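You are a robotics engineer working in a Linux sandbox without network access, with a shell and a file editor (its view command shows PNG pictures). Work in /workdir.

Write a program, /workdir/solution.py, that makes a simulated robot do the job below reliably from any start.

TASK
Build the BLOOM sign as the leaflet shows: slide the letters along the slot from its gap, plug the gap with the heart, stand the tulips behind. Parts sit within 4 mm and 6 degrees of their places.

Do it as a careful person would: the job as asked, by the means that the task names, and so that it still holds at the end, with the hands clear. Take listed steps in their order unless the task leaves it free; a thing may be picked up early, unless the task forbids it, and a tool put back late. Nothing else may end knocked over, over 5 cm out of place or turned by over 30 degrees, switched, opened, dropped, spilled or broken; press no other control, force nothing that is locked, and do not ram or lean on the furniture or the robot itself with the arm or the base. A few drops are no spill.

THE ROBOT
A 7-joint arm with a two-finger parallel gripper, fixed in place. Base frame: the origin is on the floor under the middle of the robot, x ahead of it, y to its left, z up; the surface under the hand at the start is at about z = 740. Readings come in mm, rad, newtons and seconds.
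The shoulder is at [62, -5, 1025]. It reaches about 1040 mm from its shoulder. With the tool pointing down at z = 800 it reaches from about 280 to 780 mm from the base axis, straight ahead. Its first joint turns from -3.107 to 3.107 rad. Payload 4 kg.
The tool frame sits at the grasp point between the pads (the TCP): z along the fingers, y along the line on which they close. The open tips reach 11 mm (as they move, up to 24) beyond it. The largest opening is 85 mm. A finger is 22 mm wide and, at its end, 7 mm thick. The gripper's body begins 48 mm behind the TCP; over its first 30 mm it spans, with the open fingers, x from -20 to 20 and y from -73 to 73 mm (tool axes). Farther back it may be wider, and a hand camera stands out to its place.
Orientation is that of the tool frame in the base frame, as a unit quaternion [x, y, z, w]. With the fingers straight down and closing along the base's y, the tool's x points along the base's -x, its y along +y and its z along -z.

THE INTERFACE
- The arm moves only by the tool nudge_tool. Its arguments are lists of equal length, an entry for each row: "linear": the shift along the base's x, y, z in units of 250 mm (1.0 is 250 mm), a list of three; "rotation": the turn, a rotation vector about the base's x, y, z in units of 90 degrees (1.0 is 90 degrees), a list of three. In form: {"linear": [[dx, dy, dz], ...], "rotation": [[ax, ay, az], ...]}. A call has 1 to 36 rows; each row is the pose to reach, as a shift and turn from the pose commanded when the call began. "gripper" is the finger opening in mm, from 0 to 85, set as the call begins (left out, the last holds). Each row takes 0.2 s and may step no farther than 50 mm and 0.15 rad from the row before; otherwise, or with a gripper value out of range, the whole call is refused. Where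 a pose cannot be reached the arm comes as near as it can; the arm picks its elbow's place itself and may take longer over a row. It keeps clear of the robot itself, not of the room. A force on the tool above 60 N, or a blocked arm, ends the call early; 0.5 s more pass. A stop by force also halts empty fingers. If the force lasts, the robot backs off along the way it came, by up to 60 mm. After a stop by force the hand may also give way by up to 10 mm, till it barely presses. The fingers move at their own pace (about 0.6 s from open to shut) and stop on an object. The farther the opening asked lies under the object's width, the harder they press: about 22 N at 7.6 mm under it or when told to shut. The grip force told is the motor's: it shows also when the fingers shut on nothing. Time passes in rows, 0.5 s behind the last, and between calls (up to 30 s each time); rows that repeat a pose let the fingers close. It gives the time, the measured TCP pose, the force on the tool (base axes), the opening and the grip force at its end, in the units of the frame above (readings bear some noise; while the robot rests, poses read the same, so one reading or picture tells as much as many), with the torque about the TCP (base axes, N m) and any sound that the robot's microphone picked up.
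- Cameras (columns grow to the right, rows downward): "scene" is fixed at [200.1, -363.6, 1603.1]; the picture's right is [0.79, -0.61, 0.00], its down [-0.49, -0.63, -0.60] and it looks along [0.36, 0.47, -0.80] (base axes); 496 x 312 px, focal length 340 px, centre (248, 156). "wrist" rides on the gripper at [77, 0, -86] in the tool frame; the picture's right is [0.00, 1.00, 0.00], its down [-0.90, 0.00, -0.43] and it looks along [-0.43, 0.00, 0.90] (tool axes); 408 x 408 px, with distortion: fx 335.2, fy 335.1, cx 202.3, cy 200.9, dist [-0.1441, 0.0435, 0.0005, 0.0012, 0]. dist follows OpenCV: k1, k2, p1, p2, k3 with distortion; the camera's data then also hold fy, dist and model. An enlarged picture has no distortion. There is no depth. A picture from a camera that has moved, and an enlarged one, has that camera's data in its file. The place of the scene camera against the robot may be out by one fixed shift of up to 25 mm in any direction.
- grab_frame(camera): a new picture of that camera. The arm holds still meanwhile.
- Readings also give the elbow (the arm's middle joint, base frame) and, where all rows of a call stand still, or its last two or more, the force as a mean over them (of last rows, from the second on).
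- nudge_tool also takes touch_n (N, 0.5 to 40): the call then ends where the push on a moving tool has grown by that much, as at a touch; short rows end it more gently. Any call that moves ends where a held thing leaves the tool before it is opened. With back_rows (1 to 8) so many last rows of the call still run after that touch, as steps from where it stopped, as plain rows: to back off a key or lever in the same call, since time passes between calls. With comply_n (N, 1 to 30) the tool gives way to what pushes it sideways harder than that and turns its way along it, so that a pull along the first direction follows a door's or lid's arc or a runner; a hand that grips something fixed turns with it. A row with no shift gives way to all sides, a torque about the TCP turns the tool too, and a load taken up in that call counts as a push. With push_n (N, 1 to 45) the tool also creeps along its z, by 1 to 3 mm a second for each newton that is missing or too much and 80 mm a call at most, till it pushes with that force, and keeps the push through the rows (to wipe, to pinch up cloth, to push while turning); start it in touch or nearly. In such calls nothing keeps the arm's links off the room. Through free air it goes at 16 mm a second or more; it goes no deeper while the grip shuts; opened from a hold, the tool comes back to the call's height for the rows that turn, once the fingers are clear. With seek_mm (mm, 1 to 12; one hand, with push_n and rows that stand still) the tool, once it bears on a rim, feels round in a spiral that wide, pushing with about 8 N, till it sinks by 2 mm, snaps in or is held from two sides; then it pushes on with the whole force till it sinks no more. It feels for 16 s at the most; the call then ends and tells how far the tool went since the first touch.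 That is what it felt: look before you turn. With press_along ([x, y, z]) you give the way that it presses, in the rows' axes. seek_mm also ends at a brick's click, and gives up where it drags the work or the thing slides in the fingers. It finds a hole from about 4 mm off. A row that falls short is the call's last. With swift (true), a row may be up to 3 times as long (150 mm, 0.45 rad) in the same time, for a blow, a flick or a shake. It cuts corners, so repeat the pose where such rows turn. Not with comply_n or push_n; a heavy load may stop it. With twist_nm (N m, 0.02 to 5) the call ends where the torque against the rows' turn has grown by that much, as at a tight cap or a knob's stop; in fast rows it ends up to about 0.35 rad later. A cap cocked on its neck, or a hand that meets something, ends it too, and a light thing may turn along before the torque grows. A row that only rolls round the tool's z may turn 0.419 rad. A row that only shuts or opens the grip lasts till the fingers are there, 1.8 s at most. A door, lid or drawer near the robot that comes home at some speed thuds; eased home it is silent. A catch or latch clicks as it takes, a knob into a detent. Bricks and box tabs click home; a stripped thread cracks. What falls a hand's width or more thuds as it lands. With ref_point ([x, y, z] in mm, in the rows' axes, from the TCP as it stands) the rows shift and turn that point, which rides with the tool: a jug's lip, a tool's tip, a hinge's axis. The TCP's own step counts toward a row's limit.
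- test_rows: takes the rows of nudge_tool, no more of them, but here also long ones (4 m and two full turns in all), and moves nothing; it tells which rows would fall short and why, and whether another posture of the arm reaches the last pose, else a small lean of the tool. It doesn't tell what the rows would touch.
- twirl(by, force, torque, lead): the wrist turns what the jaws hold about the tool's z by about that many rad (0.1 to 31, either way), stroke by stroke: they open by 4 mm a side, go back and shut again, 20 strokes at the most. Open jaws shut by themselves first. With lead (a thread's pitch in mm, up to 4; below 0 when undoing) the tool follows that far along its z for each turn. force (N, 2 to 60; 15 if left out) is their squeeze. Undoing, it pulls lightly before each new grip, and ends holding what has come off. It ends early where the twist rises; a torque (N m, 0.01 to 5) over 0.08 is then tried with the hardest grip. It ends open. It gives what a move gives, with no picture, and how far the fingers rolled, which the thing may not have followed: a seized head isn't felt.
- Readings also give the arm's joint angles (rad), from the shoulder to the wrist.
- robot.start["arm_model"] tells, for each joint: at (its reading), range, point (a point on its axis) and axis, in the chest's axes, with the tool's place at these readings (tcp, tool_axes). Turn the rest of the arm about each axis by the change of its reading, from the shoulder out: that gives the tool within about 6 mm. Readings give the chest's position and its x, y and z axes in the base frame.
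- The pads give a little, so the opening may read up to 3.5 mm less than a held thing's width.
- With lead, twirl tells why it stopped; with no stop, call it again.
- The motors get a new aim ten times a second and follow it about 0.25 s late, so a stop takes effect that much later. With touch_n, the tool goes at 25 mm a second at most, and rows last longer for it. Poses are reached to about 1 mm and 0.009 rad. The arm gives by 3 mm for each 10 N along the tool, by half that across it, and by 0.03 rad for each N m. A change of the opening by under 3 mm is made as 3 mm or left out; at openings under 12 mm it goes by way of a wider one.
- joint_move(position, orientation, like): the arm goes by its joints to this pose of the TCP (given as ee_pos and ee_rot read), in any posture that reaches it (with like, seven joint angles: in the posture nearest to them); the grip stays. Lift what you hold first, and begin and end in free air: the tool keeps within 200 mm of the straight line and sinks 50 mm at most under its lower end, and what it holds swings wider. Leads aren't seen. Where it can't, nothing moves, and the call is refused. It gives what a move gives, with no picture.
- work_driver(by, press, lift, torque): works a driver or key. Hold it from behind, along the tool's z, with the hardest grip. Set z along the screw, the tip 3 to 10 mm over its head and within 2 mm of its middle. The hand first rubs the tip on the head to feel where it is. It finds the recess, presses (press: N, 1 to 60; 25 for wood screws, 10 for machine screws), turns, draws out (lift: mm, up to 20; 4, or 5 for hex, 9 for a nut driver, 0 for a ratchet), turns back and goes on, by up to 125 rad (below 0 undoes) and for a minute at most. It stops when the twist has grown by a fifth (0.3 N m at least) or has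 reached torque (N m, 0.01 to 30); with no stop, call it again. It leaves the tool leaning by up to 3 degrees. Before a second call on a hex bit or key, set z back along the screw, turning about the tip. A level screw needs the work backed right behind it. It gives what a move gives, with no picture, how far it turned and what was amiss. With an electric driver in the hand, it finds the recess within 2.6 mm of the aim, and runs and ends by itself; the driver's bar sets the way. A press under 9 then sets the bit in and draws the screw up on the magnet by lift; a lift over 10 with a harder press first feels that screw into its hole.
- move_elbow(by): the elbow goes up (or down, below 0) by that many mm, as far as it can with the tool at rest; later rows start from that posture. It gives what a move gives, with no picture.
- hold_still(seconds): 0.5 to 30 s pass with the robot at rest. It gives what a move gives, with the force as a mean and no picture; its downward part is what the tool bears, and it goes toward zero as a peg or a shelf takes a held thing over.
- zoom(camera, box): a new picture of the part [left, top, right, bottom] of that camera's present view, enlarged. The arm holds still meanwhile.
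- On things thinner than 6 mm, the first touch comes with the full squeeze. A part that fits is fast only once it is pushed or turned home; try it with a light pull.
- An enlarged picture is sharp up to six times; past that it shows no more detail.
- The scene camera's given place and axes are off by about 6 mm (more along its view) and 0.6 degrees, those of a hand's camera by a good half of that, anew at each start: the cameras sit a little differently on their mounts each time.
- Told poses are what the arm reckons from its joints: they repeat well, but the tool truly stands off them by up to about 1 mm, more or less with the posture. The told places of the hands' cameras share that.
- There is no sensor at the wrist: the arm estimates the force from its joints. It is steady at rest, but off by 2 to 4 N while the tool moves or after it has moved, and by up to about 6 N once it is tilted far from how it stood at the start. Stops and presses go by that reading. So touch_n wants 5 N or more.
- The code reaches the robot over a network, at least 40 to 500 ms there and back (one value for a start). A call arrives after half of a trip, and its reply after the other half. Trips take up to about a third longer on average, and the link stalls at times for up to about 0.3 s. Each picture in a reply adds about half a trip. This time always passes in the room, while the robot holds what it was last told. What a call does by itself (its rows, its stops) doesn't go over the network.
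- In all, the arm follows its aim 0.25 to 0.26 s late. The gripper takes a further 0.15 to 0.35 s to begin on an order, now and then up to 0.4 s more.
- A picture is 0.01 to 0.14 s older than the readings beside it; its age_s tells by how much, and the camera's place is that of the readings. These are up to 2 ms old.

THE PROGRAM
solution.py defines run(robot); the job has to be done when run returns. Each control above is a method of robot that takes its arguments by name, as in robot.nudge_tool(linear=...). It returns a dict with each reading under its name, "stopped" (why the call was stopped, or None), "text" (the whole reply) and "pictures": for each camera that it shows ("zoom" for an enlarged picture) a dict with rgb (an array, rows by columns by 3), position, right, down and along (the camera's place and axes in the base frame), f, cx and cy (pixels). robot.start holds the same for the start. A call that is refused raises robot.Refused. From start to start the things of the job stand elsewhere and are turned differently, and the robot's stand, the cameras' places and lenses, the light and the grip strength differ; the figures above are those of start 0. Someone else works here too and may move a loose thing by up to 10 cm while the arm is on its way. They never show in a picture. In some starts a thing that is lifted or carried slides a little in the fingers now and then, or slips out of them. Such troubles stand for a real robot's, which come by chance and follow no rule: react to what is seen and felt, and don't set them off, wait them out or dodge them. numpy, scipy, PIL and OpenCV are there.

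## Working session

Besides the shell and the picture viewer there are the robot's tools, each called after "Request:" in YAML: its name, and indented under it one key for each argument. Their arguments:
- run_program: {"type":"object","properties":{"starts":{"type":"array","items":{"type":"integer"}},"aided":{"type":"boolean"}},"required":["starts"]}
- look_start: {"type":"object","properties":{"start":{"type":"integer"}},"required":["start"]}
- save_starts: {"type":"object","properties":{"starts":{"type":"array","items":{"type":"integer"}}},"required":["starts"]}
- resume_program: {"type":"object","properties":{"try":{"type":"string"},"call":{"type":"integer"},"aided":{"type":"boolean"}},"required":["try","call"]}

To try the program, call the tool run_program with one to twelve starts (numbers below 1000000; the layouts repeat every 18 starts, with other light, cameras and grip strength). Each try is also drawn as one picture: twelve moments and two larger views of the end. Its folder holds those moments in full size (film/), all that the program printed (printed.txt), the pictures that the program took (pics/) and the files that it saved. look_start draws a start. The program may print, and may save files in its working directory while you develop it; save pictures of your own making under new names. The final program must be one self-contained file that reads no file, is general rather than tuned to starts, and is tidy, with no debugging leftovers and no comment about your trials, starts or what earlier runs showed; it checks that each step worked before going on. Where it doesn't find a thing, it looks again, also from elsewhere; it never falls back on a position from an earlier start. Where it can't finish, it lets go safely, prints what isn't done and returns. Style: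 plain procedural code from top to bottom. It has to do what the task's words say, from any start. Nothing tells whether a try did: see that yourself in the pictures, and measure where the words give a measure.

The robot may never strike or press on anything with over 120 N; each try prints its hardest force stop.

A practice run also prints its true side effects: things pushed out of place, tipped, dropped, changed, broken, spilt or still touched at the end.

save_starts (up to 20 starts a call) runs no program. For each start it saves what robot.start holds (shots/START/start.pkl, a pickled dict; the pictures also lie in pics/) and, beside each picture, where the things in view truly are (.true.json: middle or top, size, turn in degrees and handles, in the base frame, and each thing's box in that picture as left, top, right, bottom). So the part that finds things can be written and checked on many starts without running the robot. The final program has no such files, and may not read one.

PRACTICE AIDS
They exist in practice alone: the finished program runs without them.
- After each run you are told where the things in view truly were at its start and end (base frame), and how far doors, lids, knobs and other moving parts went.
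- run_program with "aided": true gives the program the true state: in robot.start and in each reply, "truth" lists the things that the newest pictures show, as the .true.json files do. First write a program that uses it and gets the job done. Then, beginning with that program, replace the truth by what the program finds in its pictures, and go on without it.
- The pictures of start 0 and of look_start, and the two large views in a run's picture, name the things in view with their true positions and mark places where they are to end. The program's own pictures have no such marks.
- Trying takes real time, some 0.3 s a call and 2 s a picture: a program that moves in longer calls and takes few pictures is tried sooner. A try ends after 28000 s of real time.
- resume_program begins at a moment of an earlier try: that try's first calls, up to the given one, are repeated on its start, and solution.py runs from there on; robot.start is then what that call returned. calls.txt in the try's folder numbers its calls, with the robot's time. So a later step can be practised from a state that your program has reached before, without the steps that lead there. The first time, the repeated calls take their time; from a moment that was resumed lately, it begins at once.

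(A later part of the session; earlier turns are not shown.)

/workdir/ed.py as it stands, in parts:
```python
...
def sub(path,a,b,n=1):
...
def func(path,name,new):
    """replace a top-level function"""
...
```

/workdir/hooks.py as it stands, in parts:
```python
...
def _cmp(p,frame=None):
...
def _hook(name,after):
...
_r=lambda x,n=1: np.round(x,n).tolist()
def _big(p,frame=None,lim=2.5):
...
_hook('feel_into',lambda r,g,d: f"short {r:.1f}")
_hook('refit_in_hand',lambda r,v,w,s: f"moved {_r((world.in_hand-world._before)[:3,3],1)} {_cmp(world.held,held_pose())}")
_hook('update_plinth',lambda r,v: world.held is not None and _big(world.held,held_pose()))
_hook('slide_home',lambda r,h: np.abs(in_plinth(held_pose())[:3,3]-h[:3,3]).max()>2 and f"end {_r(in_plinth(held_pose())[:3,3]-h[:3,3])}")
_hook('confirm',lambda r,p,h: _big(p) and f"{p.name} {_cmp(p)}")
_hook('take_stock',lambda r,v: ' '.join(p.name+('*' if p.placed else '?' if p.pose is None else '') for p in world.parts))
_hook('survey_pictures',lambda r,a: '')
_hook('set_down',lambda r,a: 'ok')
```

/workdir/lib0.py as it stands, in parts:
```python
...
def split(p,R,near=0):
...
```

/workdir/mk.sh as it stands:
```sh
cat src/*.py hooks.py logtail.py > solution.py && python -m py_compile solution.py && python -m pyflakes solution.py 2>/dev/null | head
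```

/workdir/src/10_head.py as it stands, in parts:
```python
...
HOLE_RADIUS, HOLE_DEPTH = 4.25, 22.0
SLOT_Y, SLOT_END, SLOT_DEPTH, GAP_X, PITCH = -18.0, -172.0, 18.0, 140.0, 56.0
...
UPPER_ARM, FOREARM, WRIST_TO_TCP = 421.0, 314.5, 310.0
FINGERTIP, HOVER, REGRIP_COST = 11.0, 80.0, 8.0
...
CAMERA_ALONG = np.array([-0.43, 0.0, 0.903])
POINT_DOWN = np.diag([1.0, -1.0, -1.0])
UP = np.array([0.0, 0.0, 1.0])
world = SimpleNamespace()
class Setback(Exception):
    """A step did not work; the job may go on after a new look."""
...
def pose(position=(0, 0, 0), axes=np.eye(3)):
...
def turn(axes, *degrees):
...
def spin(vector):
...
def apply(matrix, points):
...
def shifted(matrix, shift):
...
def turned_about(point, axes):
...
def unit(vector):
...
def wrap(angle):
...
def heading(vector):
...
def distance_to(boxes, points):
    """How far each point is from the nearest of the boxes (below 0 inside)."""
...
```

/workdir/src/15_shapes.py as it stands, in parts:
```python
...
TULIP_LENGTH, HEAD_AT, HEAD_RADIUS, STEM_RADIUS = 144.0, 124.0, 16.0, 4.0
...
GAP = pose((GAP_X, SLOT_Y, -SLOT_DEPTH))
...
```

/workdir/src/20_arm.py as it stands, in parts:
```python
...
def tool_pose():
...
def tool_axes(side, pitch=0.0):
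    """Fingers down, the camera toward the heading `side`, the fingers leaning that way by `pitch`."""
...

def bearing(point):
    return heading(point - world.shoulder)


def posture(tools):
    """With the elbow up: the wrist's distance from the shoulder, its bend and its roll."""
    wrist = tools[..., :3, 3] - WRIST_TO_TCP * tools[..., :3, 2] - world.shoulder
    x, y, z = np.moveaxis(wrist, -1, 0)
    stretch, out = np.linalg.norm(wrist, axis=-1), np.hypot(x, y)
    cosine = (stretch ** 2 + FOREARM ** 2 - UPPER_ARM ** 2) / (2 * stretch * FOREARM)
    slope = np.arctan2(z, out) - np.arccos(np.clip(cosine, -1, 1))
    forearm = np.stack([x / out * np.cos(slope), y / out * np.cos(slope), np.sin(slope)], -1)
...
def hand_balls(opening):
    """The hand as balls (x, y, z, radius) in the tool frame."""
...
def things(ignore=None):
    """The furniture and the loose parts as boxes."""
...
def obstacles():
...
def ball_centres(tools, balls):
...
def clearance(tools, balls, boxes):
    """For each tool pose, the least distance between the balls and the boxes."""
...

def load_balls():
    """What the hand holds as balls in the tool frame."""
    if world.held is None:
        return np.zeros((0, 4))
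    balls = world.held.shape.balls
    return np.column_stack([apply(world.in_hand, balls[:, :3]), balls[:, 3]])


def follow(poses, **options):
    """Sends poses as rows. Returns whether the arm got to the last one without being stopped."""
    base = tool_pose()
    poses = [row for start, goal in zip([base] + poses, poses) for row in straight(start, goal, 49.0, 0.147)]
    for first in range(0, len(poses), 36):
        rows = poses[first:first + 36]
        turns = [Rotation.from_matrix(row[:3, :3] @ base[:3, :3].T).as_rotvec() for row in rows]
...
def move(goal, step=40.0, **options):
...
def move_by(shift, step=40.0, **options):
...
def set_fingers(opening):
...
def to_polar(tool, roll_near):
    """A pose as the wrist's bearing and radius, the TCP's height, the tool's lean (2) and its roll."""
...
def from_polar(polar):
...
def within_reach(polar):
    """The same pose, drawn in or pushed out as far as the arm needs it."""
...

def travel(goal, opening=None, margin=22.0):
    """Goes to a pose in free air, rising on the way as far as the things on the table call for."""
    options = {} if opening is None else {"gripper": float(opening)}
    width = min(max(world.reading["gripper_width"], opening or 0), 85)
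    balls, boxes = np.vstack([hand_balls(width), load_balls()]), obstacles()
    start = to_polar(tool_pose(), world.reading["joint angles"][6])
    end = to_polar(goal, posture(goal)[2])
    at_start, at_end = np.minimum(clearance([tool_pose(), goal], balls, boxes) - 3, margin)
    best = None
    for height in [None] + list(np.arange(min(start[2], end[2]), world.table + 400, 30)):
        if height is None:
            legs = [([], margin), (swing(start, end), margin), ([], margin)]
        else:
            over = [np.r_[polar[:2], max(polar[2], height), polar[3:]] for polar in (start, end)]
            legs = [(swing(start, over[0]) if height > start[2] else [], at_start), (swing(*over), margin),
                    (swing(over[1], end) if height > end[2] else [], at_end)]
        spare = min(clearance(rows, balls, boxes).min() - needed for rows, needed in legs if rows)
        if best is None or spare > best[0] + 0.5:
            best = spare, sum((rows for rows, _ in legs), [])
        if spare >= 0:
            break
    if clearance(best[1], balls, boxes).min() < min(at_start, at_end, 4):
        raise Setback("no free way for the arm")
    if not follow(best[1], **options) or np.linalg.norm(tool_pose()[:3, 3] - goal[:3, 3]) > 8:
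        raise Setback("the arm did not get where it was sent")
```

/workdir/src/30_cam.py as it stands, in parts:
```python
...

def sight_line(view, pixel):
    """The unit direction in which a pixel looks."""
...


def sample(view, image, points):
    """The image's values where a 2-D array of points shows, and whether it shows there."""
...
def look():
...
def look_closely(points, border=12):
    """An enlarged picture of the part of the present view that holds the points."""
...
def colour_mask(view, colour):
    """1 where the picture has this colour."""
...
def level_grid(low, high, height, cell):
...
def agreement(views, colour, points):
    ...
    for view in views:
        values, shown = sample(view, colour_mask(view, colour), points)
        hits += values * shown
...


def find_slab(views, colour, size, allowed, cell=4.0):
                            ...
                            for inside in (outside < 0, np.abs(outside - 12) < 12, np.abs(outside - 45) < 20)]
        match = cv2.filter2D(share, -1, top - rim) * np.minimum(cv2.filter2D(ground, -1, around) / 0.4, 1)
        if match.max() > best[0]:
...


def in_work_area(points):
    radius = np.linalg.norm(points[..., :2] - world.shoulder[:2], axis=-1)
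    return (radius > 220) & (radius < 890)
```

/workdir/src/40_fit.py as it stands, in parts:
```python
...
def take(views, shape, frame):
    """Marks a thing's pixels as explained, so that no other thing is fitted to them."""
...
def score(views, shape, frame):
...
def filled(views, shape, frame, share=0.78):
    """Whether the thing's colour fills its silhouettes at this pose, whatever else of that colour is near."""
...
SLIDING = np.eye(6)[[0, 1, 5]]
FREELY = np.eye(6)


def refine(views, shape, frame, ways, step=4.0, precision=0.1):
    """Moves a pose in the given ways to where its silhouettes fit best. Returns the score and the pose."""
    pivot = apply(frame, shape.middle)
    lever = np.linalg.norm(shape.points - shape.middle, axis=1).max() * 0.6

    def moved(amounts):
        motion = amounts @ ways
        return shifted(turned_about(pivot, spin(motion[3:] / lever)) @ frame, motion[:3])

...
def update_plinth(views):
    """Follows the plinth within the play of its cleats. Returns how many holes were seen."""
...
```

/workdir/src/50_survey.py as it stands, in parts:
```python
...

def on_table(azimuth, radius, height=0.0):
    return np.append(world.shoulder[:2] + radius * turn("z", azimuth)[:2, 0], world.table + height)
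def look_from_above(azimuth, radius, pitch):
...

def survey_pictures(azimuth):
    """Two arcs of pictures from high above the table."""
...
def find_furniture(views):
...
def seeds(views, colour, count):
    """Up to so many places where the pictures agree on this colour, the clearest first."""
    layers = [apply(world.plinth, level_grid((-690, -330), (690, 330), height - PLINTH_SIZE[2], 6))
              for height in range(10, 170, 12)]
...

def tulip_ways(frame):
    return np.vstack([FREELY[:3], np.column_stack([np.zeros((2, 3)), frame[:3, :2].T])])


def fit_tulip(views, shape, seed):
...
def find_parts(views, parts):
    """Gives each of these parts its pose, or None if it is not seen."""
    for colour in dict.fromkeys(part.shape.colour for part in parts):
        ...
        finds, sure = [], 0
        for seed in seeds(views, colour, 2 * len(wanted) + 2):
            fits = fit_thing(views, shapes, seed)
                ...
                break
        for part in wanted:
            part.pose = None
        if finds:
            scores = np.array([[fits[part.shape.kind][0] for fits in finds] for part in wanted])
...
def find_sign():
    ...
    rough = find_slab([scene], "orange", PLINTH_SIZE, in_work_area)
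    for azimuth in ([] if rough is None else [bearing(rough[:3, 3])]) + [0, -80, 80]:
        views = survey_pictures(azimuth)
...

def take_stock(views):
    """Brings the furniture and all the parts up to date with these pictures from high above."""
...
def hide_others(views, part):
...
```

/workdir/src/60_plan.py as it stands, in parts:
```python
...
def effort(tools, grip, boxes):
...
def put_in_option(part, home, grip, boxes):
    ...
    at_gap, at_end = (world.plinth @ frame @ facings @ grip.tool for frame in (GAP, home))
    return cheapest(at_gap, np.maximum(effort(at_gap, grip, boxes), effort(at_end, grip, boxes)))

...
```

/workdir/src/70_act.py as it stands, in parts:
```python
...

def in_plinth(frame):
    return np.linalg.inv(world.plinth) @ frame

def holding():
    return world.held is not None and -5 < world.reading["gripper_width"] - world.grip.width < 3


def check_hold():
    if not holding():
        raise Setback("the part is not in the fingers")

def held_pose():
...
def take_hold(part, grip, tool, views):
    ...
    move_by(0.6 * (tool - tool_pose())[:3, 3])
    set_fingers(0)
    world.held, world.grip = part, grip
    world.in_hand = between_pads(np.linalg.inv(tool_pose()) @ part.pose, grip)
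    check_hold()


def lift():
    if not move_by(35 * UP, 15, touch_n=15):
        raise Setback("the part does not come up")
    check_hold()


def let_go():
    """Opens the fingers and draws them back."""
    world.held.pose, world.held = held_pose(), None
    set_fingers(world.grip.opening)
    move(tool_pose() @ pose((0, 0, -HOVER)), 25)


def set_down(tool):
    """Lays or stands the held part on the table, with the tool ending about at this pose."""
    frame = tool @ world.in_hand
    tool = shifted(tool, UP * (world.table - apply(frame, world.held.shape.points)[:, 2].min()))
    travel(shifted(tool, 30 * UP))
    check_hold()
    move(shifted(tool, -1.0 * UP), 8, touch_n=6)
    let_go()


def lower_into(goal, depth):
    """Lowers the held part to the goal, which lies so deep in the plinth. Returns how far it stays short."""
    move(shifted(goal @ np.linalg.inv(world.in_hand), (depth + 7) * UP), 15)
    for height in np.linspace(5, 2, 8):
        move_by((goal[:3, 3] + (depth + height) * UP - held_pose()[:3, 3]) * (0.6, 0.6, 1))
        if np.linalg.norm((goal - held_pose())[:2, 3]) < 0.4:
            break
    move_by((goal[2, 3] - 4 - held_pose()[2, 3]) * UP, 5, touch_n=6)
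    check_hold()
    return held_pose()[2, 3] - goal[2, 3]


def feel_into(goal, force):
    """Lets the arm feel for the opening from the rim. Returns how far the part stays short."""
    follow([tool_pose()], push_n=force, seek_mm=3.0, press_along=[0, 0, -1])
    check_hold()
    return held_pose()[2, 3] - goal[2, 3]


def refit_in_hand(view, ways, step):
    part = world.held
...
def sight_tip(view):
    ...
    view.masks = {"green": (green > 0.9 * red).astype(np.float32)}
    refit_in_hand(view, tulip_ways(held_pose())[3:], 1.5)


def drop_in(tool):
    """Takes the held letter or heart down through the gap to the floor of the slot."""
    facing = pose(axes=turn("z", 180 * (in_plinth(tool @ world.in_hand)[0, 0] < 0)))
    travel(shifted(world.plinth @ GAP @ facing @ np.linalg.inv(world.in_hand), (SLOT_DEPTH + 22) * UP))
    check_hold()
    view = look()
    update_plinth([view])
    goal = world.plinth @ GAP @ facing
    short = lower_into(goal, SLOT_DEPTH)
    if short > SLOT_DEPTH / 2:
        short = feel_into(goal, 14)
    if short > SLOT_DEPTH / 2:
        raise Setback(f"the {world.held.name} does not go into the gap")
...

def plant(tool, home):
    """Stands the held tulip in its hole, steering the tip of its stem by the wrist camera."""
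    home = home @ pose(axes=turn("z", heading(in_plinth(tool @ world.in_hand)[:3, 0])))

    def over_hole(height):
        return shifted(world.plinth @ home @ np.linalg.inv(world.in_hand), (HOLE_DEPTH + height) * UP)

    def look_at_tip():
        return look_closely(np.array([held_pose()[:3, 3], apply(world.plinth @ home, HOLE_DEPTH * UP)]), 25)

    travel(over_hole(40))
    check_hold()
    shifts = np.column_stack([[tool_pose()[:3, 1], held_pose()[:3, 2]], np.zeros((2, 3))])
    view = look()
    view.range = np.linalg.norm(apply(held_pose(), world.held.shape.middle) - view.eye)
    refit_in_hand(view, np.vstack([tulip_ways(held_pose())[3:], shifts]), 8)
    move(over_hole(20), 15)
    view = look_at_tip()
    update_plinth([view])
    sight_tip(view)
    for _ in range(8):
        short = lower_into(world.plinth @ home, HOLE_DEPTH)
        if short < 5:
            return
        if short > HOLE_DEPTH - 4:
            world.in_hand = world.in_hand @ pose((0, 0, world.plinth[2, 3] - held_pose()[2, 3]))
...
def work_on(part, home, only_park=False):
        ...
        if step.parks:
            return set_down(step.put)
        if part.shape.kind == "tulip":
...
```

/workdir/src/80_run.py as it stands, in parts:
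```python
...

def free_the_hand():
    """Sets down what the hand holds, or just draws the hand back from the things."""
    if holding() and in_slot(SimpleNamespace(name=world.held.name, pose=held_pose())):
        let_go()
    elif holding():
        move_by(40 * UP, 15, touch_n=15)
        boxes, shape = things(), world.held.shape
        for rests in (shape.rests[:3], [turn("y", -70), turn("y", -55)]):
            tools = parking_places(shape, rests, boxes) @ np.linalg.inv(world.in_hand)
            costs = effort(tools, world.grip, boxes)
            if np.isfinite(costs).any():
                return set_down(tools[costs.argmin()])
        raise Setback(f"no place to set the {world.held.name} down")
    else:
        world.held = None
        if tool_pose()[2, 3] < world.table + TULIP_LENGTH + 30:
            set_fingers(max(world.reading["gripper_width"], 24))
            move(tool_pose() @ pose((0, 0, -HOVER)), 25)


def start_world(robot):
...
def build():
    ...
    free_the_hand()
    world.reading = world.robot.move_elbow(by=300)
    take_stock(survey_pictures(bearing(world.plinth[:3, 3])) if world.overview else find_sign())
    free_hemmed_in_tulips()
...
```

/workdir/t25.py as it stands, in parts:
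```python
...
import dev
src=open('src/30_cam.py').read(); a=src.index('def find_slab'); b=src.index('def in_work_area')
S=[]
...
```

```bash
cd /workdir; python - <<'E'
from ed import *
# ---- arm
func('src/20_arm.py','load_balls','''
def load_balls():
    """What the hand holds as balls in the tool frame."""
    if world.held is None:
        return np.zeros((0, 4))
    balls = world.held.shape.balls
    return np.column_stack([apply(world.in_hand, balls[:, :3]), balls[:, 3]])


def load_reach():
    """How far under the TCP the load would hang if it swung down between the pads."""
    balls = load_balls()
    return (np.linalg.norm(balls[:, :3], axis=1) + balls[:, 3]).max(initial=0)
''')
func('src/20_arm.py','swing','''
def swing(*corners):
    """Rows through polar poses."""
    rows = []
    for start, end in zip(corners, corners[1:]):
        change = end - start
        angle = abs(change[0]) + np.hypot(change[3], change[4])
        length = abs(change[0]) * max(start[1], end[1]) + np.hypot(change[1], change[2]) + WRIST_TO_TCP * angle
        count = int(max(length / 46, (angle + abs(change[5])) / 0.14)) + 1
        rows += [from_polar(within_reach(start + change * i / count)) for i in range(1, count + 1)]
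    return rows


def halfway(start, end, aside):
    """The polar pose between two others, so many mm to the side of the direct way."""
    middle = (start + end) / 2
    way = unit((end - start)[:2] * (middle[1], 1) + 1e-6)
    return middle + np.r_[-aside * way[1] / middle[1], aside * way[0], 0, 0, 0, 0]


def over_the_table(polar):
    return abs(in_plinth(from_polar(polar))[1, 3]) < 170
''')
func('src/20_arm.py','travel','''
def travel(goal, opening=None, margin=22.0):
    """Goes to a pose in free air, as low as the things on the table allow. A load rather goes round them."""
    width = min(max(world.reading["gripper_width"], opening or 0), 85)
    balls, boxes = np.vstack([hand_balls(width), load_balls()]), obstacles()
    plumb_line = np.outer(np.linspace(0, -load_reach(), 6), UP)

    def room(tools):
        return np.minimum(clearance(tools, balls, boxes),
                          distance_to(boxes, np.array(tools)[:, None, :3, 3] + plumb_line).min(1) - 6)

    start = to_polar(tool_pose(), world.reading["joint angles"][6])
    end = to_polar(goal, posture(goal)[2])
    at_start, at_end = np.minimum(room([tool_pose(), goal]) - 3, margin)
    routes = [[(swing(start, end), margin)]]
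    for height in np.arange(min(start[2], end[2]), world.table + 400, 25):
        first, last = (np.r_[polar[:2], max(polar[2], height), polar[3:]] for polar in (start, end))
        detours = [[halfway(first, last, aside)] for aside in (60, -60, 120, -120) if world.held]
        routes += [[(swing(start, first), at_start), (swing(first, *via, last), margin), (swing(last, end), at_end)]
                   for via in [[]] + [via for via in detours if over_the_table(via[0])]]
    most, path = -np.inf, None
    for legs in routes:
        spare = min(room(rows).min() - needed for rows, needed in legs)
        if spare > min(most + 0.5, 0):
            most, path = spare, [row for rows, _ in legs for row in rows + rows[-1:] * (len(rows) > 1)]
        if spare > 0:
            break
    if room(path).min() < min(at_start, at_end, 4):
        raise Setback("no free way for the arm")
    arrived = follow(path, **({} if opening is None else {"gripper": float(opening)}))
    if world.held:
        check_hold()
    if not arrived or np.linalg.norm(tool_pose()[:3, 3] - goal[:3, 3]) > 8:
        raise Setback("the arm did not get where it was sent")


def raise_elbow():
    """Brings the arm to its plain posture, by a move in the joints if the shoulder has turned over."""
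    if world.reading["joint angles"][1] < -0.2 or abs(world.reading["joint angles"][0]) > 2.6:
        move_by((world.table + 330 - tool_pose()[2, 3]) * UP)
        azimuth = bearing(tool_pose()[:3, 3])
        world.reading = world.robot.joint_move(
            position=on_table(azimuth, 480, 330).tolist(), like=[np.radians(azimuth), 0.3, 0, 1.5, 0, 1.3, 0],
            orientation=Rotation.from_matrix(tool_axes(azimuth)).as_quat().tolist())
    world.reading = world.robot.move_elbow(by=300)
''')
sub('src/20_arm.py','''def bearing(point):
    return heading(point - world.shoulder)
''','''def bearing(point):
    return heading(point - world.shoulder)


def on_table(azimuth, radius, height=0.0):
    return np.append(world.shoulder[:2] + radius * turn("z", azimuth)[:2, 0], world.table + height)


def in_plinth(frame):
    return np.linalg.inv(world.plinth) @ frame
''')
func('src/50_survey.py','on_table','')
func('src/70_act.py','in_plinth','')
# ---- camera
func('src/30_cam.py','sight_line','')
sub('src/30_cam.py','around) / 0.4, 1)','around) / 0.7, 1)')
sub('src/30_cam.py','sample(view, colour_mask(view, colour), points)','sample(view, colour_mask(view, colour) * (1 - view.taken), points)')
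sub('src/30_cam.py','(radius < 890)','(radius < 950)')
# ---- fit
sub('src/40_fit.py','''def refine(views, shape, frame, ways, step=4.0, precision=0.1):''','''def refine(views, shape, frame, ways, step=4.0, precision=0.1, pivot=None):''')
sub('src/40_fit.py','''    pivot = apply(frame, shape.middle)
    lever''','''    pivot = apply(frame, shape.middle) if pivot is None else pivot
    lever''')
sub('src/40_fit.py','''FREELY = np.eye(6)
''','''FREELY = np.eye(6)


def shifts_along(*axes):
    return np.column_stack([axes, np.zeros((len(axes), 3))])


def turns_about(*axes):
    return np.column_stack([np.zeros((len(axes), 3)), axes])
''')
# ---- survey
func('src/50_survey.py','survey_pictures','''
def survey_pictures(azimuth, arcs=SURVEY):
    """Pictures from high above the table, along one arc and back along the next."""
    views = []
    for radius, pitch, offsets in arcs:
        way = 1 if wrap(np.radians(bearing(tool_pose()[:3, 3]) - azimuth)) > 0 else -1
        views += [look_from_above(azimuth + way * offset, radius, pitch) for offset in offsets]
    return views
''')
sub('src/10_head.py','''POINT_DOWN =''','''# Arcs to take pictures from: the camera's radius, the tool's lean, the bearings from the plinth's.
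SURVEY = [(450, 33, (48, 24, 0, -24, -48)), (640, 35, (45, 27, 9, -9, -27, -45))]
SEARCH = [(690, 40, (52, 36, 18, 0, -18, -36, -52)), (440, 10, (48, 29, 10, -10, -29, -48))]
POINT_DOWN =''')
sub('src/50_survey.py','level_grid((-690, -330), (690, 330)','level_grid((-720, -330), (720, 420)')
sub('src/50_survey.py','2 * len(wanted) + 2','2 * len(wanted) + 4')
func('src/50_survey.py','tulip_ways','''
def tulip_ways(frame):
    return np.vstack([FREELY[:3], turns_about(*frame[:3, :2].T)])
''')
sub('src/50_survey.py','''([] if rough is None else [bearing(rough[:3, 3])]) + [0, -80, 80]''','''([] if rough is None else [np.clip(bearing(rough[:3, 3]), -62, 62)]) + [0, -55, 55]''')
sub('src/50_survey.py','''        for part in wanted:
            part.pose = None
''','')
sub('src/50_survey.py','"""Gives each of these parts its pose, or None if it is not seen."""','"""Gives each of these parts its pose, if it is seen."""')
func('src/50_survey.py','take_stock','''
def still_there(views, part):
    return part.pose is not None and filled(views, part.shape, part.pose, 0.65 if part.placed else 0.78)


def update_parts(views):
    """Keeps the poses that the pictures bear out and looks for the other parts."""
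    for view in views:
        view.taken[:], view.masks = 0, {}
    for part in world.parts:
        if still_there(views, part):
            take(views, part.shape, part.pose)
        else:
            part.pose, part.placed = None, False
    find_parts(views, [part for part in world.parts if part.pose is None])


def take_stock(views):
    """Brings the furniture and the parts up to date, with more pictures if these leave a doubt."""
    world.overview = views
    find_furniture(views)
    update_parts(views)
    if not all(still_there(views, part) for part in world.parts):
        update_parts(views + survey_pictures(bearing(world.plinth[:3, 3]), SEARCH))
''')
# ---- handling
func('src/70_act.py','holding','''
def holding():
    return world.held is not None and world.reading["gripper_width"] > 3.5
''')
sub('src/70_act.py','raise Setback("the part is not in the fingers")','raise Setback(f"the {world.held.name} has left the fingers")')
sub('src/70_act.py','''    set_fingers(0)
    world.held, world.grip = part, grip
    world.in_hand = between_pads(np.linalg.inv(tool_pose()) @ part.pose, grip)
    check_hold()
''','''    if not -5 < set_fingers(0) - grip.width < 3:
        set_fingers(grip.opening)
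        raise Setback(f"the {part.name} is not rightly between the fingers")
    world.held, world.grip = part, grip
    world.in_hand = between_pads(np.linalg.inv(tool_pose()) @ part.pose, grip)
''')
func('src/70_act.py','lift','''
def lift():
    rose = move_by(35 * UP, 15, touch_n=15)
    check_hold()
    if not rose:
        raise Setback(f"the {world.held.name} does not come up")


def sight_load():
    """Measures in a picture how far the held part has slid or turned between the pads."""
    shape, view, tool = world.held.shape, look(), tool_pose()
    red, green, _ = cv2.split(view.rgb * world.gains)
    view.masks["pale"] = ((green > 0.8 * red) & (red > 0.95 * green) & (red > 70)).astype(np.float32)
    view.free[:], view.range = 1, 120.0
    hide_others([view], world.held)
    across, pads = tool[:3, 1], apply(tool @ np.linalg.inv(world.grip.tool), world.grip.point)
    down = unit(across * across[2] - UP)

    def fit(angles, ways):
        frames = [shifted(turned_about(pads, spin(across * np.radians(angle))) @ held_pose(), slide * down)
                  for angle in angles for slide in (0, 8, 16, 24)]
        return refine([view], shape, max(frames, key=lambda frame: score([view], shape, frame)), ways, 3, 0.1, pads)

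    slides, is_tulip = shifts_along(across, down), shape.kind == "tulip"
    turns = turns_about(across, np.cross(across, held_pose()[:3, 2])) if is_tulip else turns_about(across)
    slid, turned = fit([0], slides), fit(range(0, 360, 8), np.vstack([slides, turns]))
    frame = turned[1] if turned[0] > slid[0] * (1 if is_tulip else 1.025) else slid[1]
    world.in_hand = np.linalg.inv(tool) @ frame


def tool_for(frame):
    """The tool pose that has the held part at this pose."""
    return frame @ np.linalg.inv(world.in_hand)


def can_put(frame):
    return np.isfinite(effort(tool_for(frame)[None], world.grip, things())[0])


def hover_over(frame, height):
    """Carries the held part to so high over a pose, as it now lies in the fingers. Returns whether it can go there."""
    travel(shifted(tool_for(frame), height * UP))
    sight_load()
    if not can_put(frame):
        return False
    move(shifted(tool_for(frame), height * UP), 15)
    return True
''')
func('src/70_act.py','set_down','''
def set_down(frame):
    """Sets the held part on the table at this pose, or as it hangs if it has swung too far in the fingers."""
    hover_over(frame, world.table + load_reach() + 30 - tool_for(frame)[2, 3])
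    hand = hand_balls(world.grip.width)
    hand_height = (ball_centres([tool_pose()], hand)[0, :, 2] - hand[:, 3]).min() - world.table
    load_height = apply(held_pose(), world.held.shape.points)[:, 2].min() - world.table
    move_by(-min(load_height + 12, hand_height - 1.5) * UP, 8, touch_n=6)
    check_hold()
    let_go()
''')
func('src/70_act.py','lower_into','''
def lower_into(goal, depth):
    """Lowers the held part to the goal, which lies so deep in the plinth. Returns how far it stays short."""
    move(shifted(tool_for(goal), (depth + 9) * UP), 15)
    for height in np.linspace(6, 3, 8):
        move_by((goal[:3, 3] + (depth + height) * UP - held_pose()[:3, 3]) * (0.6, 0.6, 1))
        if np.linalg.norm((goal - held_pose())[:2, 3]) < 0.4:
            break
    move_by((goal[2, 3] - 6 - held_pose()[2, 3]) * UP, 5, touch_n=6)
    check_hold()
    return held_pose()[2, 3] - goal[2, 3]
''')
func('src/70_act.py','refit_in_hand','')
sub('src/70_act.py','''    refit_in_hand(view, tulip_ways(held_pose())[3:], 1.5)
''','''    frame = refine([view], world.held.shape, held_pose(), tulip_ways(held_pose())[3:], 1.5, 0.05)[1]
    world.in_hand = np.linalg.inv(tool_pose()) @ frame
''')
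func('src/70_act.py','drop_in','''
def drop_in(tool):
    """Takes the held letter or heart down through the gap to the floor of the slot."""
    goal = world.plinth @ GAP @ pose(axes=turn("z", 180 * (in_plinth(tool @ world.in_hand)[0, 0] < 0)))
    for _ in range(3):
        if not hover_over(goal, SLOT_DEPTH + 36):
            break
        if lower_into(goal, SLOT_DEPTH) < 7 or feel_into(goal, 14) < 7:
            return
        move_by(25 * UP, 15)
    raise Setback(f"the {world.held.name} does not go into the gap")
''')
func('src/70_act.py','plant','''
def plant(tool, home):
    """Stands the held tulip in its hole, steering the tip of its stem by the wrist camera."""
    home = home @ pose(axes=turn("z", heading(in_plinth(tool @ world.in_hand)[:3, 0])))

    def look_at_tip():
        return look_closely(np.array([held_pose()[:3, 3], apply(world.plinth @ home, HOLE_DEPTH * UP)]), 25)

    for _ in range(3):
        if not hover_over(world.plinth @ home, HOLE_DEPTH + 40):
            break
        move_by(-20 * UP, 15)
        view = look_at_tip()
        update_plinth([view])
        for _ in range(4):
            sight_tip(view)
            short = lower_into(world.plinth @ home, HOLE_DEPTH)
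            if short < 4:
                return
            if short > HOLE_DEPTH - 4:
                world.in_hand = world.in_hand @ pose((0, 0, world.plinth[2, 3] - held_pose()[2, 3]))
            move_by((world.plinth[2, 3] + 4 - held_pose()[2, 3]) * UP)
            view = look_at_tip()
    raise Setback(f"the {world.held.name} tulip does not go into its hole")
''')
sub('src/70_act.py','return set_down(step.put)','return set_down(step.put @ np.linalg.inv(step.grip.tool))')
func('src/80_run.py','free_the_hand','''
def free_the_hand():
    """Sets down what the hand holds, or just draws the hand back from the things."""
    if holding() and in_slot(SimpleNamespace(name=world.held.name, pose=held_pose())):
        let_go()
    elif holding():
        move_by(40 * UP, 15, touch_n=15)
        boxes, shape = things(), world.held.shape
        for rests in (shape.rests[:3], [turn("y", -65)], [held_pose()[:3, :3]]):
            places = parking_places(shape, rests, boxes)
            costs = effort(tool_for(places), world.grip, boxes)
            if np.isfinite(costs).any():
                return set_down(places[costs.argmin()])
        raise Setback(f"no place to set the {world.held.name} down")
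    else:
        world.held = None
        if tool_pose()[2, 3] < world.table + TULIP_LENGTH + 30:
            set_fingers(max(world.reading["gripper_width"], 24))
            move(tool_pose() @ pose((0, 0, -HOVER)), 25)
''')
sub('src/80_run.py','    world.reading = world.robot.move_elbow(by=300)\n','    raise_elbow()\n')
sub('src/60_plan.py','''    return cheapest(at_gap, np.maximum(effort(at_gap, grip, boxes), effort(at_end, grip, boxes)))''','''    hidden = (part.name == "heart") * (at_gap[:, :3, 0] @ world.plinth[:3, 0] < 0)
    return cheapest(at_gap, np.maximum(effort(at_gap, grip, boxes), effort(at_end, grip, boxes)) + 2 * hidden)''')
sub('hooks.py',"""_hook('refit_in_hand',lambda r,v,w,s:""","""_hook('sight_load',lambda r: (_big(world.held,held_pose()) or np.abs(world.in_hand-world._before)[:3,3].max()>4) and f"{world.held.name} moved {_r((world.in_hand-world._before)[:3,3],1)} turned {np.degrees(Rotation.from_matrix(world.in_hand[:3,:3]@world._before[:3,:3].T).magnitude()):.0f} {_cmp(world.held,held_pose())}")
_hook('sight_tip',lambda r,v: np.abs(world.in_hand-world._before)[:3,3].max()>3 and""")
sub('hooks.py',"_hook('survey_pictures',lambda r,a: '')","_hook('survey_pictures',lambda r,*a: len(a)>1 and 'search')")
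sub('hooks.py',"""_hook('update_plinth',lambda r,v: world.held is not None and _big(world.held,held_pose()))\n""","")
E
sh mk.sh; cat t8.py
```

```text
from dev import *
import re
for s in map(int,sys.argv[1:]):
    log=prep(s); V=views_of(log,'survey'); T=truth_of(log); t=time.time()
    P=find_slab(V,'orange',PLINTH_SIZE,in_work_area); out=[str((P-world.plinth)[:2,3].round())]
    find_furniture(V)
    for (f,h),n in zip(world.furniture[3:],['drying block','sign leaflet']):
        x=[x for x in T if x['name']==n][0]; out.append(f"{n[:6]} {(f[:3,3]+(n[0]=='s')*24*world.plinth[:3,1]-x['centre'])[:2].round()} {heading(f[:3,0])-x['yaw']:.1f}")
    world.parts=new_parts(); find_parts(V,world.parts); V=views_of(log,'survey'); Q=[]
    for p in world.parts:
        c=compare(p,T); x=np.abs([float(a) for a in re.findall(r'-?\d+\.\d*',c)] or [99])
        q=[round(float(quality(showing(V,apply(p.pose,p.shape.middle)),p.shape,p.pose,c)),2) for c in p.shape.layers] if p.pose is not None else [0,0]
        if x.max()>3.5 or q[0]<0.6: out.append(f'| {p.name} {c} {q}')
    print(s,*out,round(time.time()-t,1),flush=True)
    pickle.dump((world.furniture,[p.pose for p in world.parts]),open(f'v/parts{s}.pkl','wb'))
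```

```bash
cd /workdir; ls; wc -l src/*.py; cat t8.py; cat dev.py
```

```text
__pycache__
cal.py
dev.py
ed.py
hooks.py
lib0.py
logtail.py
mk.sh
mm.py
mont.py
pics
pk.py
rec1.py
rect.py
runs
shots
solution.py
src
start0
t1.py
t10.py
t11.py
t12.py
t13.py
t14.py
t15.py
t16.py
t17.py
t18.py
t19.py
t2.py
t20.py
t21.py
t22.py
t23.py
t24.py
t25.py
t26.py
t3.py
t4.py
t5.py
t6.py
t7.py
t8.py
t9.py
v
x7.npy
  126 src/10_head.py
  107 src/15_shapes.py
  229 src/20_arm.py
  125 src/30_cam.py
  183 src/40_fit.py
  260 src/50_survey.py
  145 src/60_plan.py
  261 src/70_act.py
  102 src/80_run.py
 1538 total
from dev import *
import re
for s in map(int,sys.argv[1:]):
    log=prep(s); V=views_of(log,'survey'); T=truth_of(log); t=time.time()
    P=find_slab(V,'orange',PLINTH_SIZE,in_work_area); out=[str((P-world.plinth)[:2,3].round())]
    find_furniture(V)
    for (f,h),n in zip(world.furniture[3:],['drying block','sign leaflet']):
        x=[x for x in T if x['name']==n][0]; out.append(f"{n[:6]} {(f[:3,3]+(n[0]=='s')*24*world.plinth[:3,1]-x['centre'])[:2].round()} {heading(f[:3,0])-x['yaw']:.1f}")
    world.parts=new_parts(); find_parts(V,world.parts); V=views_of(log,'survey'); Q=[]
    for p in world.parts:
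        c=compare(p,T); x=np.abs([float(a) for a in re.findall(r'-?\d+\.\d*',c)] or [99])
        q=[round(float(quality(showing(V,apply(p.pose,p.shape.middle)),p.shape,p.pose,c)),2) for c in p.shape.layers] if p.pose is not None else [0,0]
        if x.max()>3.5 or q[0]<0.6: out.append(f'| {p.name} {c} {q}')
    print(s,*out,round(time.time()-t,1),flush=True)
    pickle.dump((world.furniture,[p.pose for p in world.parts]),open(f'v/parts{s}.pkl','wb'))
import glob,pickle,json,time,sys,os
exec(''.join(open(f).read() for f in sorted(glob.glob('/workdir/src/*.py'))))
np.set_printoptions(precision=2,suppress=True,linewidth=170)
def reset():
    world.camera_fix=np.eye(4); world.table=740.; world.gains=np.ones(3); world.shoulder=np.array([60,0,1025.]); world.parts=[]; world.furniture=[]; world.held=None
def load(path):
    if isinstance(path,int): path=sorted(glob.glob(f'/workdir/runs/0[01][09]_start{path}'))[-1]
    return pickle.load(open(path+'/log.pkl','rb'))
def views_of(log,tag=None):
    out=[]
    for i,q in enumerate(log):
        if 'ee_pos' in q: world.reading=q
        if q['call']!='start' and q['pictures'] and (tag is None or q['tag']==tag):
            k,p=list(q['pictures'].items())[0]
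            v=make_view(dict(p,rgb=cv2.imdecode(p['rgb'],1)),q['kw'].get('camera')=='wrist'); v.index=i; v.truth=q.get('truth'); v.tag=q['tag']; out.append(v)
    return out
def truth_of(log):
    T={}
    for q in log:
        for t in q.get('truth') or []:
            T.setdefault((t['name'],round(t['centre'][0]/8),round(t['centre'][1]/8)),t)
    return list(T.values())
def montage(ims,cols,path='/workdir/v/a.png',size=None):
    if size: ims=[cv2.resize(i,None,fx=size/max(i.shape[:2]),fy=size/max(i.shape[:2]),interpolation=cv2.INTER_AREA if size<max(i.shape[:2]) else cv2.INTER_CUBIC) for i in ims]
    H=max(i.shape[0] for i in ims);W=max(i.shape[1] for i in ims)
    ims=[cv2.copyMakeBorder(i,0,H-i.shape[0],0,W-i.shape[1],0) for i in ims]
    while len(ims)%cols: ims.append(np.zeros((H,W,3),np.uint8))
    cv2.imwrite(path,np.vstack([np.hstack(ims[i:i+cols]) for i in range(0,len(ims),cols)])[:,:,::-1])
NAMES={'B':'sign letter b','L':'sign letter l','O':'sign letter o','M':'sign letter m','heart':'heart block','red':'red wooden tulip','yellow':'yellow wooden tulip','purple':'purple wooden tulip'}
def new_parts(): return [SimpleNamespace(name=n,shape=SHAPES[n],pose=None,placed=False) for n in WORD+['heart']+TULIPS]
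def prep(s):
    reset(); log=load(s); world.plinth,world.camera_fix,world.table,world.gains=pickle.load(open(f'/workdir/v/cal{s}.pkl','rb'))
    return log
def compare(p,T):
    if p.pose is None: return 'NONE'
    h={'heart':30.75,'O':41.5}.get(p.name,72 if p.shape.kind=='tulip' else 42)
    c=apply(p.pose,[0,0,h]); t=min((t for t in T if t['name']==NAMES[p.name]),key=lambda t:np.linalg.norm(c-t['centre']))
    tilt=angle_between(p.pose[:3,2],UP); m=180 if p.name in('O','heart') else 360
    dy=(heading(p.pose[:3,0])-t['yaw']+m/2)%m-m/2
    return f"{(c-t['centre']).round(1)} tilt {tilt-t['tilt']:.1f}"+('' if p.shape.kind=='tulip' else f' yaw {dy:.1f}')
def overlay(v,things,k=2):
    im=cv2.resize(v.rgb,None,fx=k,fy=k,interpolation=cv2.INTER_CUBIC)
    big=SimpleNamespace(**vars(v)); big.focal=v.focal*k; big.centre=(v.centre+.5)*k-.5; big.free=np.ones(im.shape[:2],'u1')
    for sh,fr in things:
        if fr is None: continue
        for c,l in sh.layers.items():
            d=silhouette(big,l,fr)
            if d:
                m=np.zeros(im.shape[:2],'u1'); m[d[0]]=d[1]; im[(m-cv2.erode(m,np.ones((3,3))))>0]=(255,255,0) if c==sh.colour else (255,0,255)
    return im
def replay(path):
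    """loads a whole run, calibrates, returns log"""
    log=load(path); reset(); world.reading=log[0]
    V=views_of(log); sv=[v for v in V if v.tag=='survey_pictures'][:11]
    balance_light(sv); world.plinth=find_slab(sv,'orange',PLINTH_SIZE,in_work_area)
    first=min(v.index for v in V if v.tag=='inspect')
    cl=[v for v in V if v.index<first and v.on_wrist]
    for _ in range(2): calibrate(cl)
    return log
```

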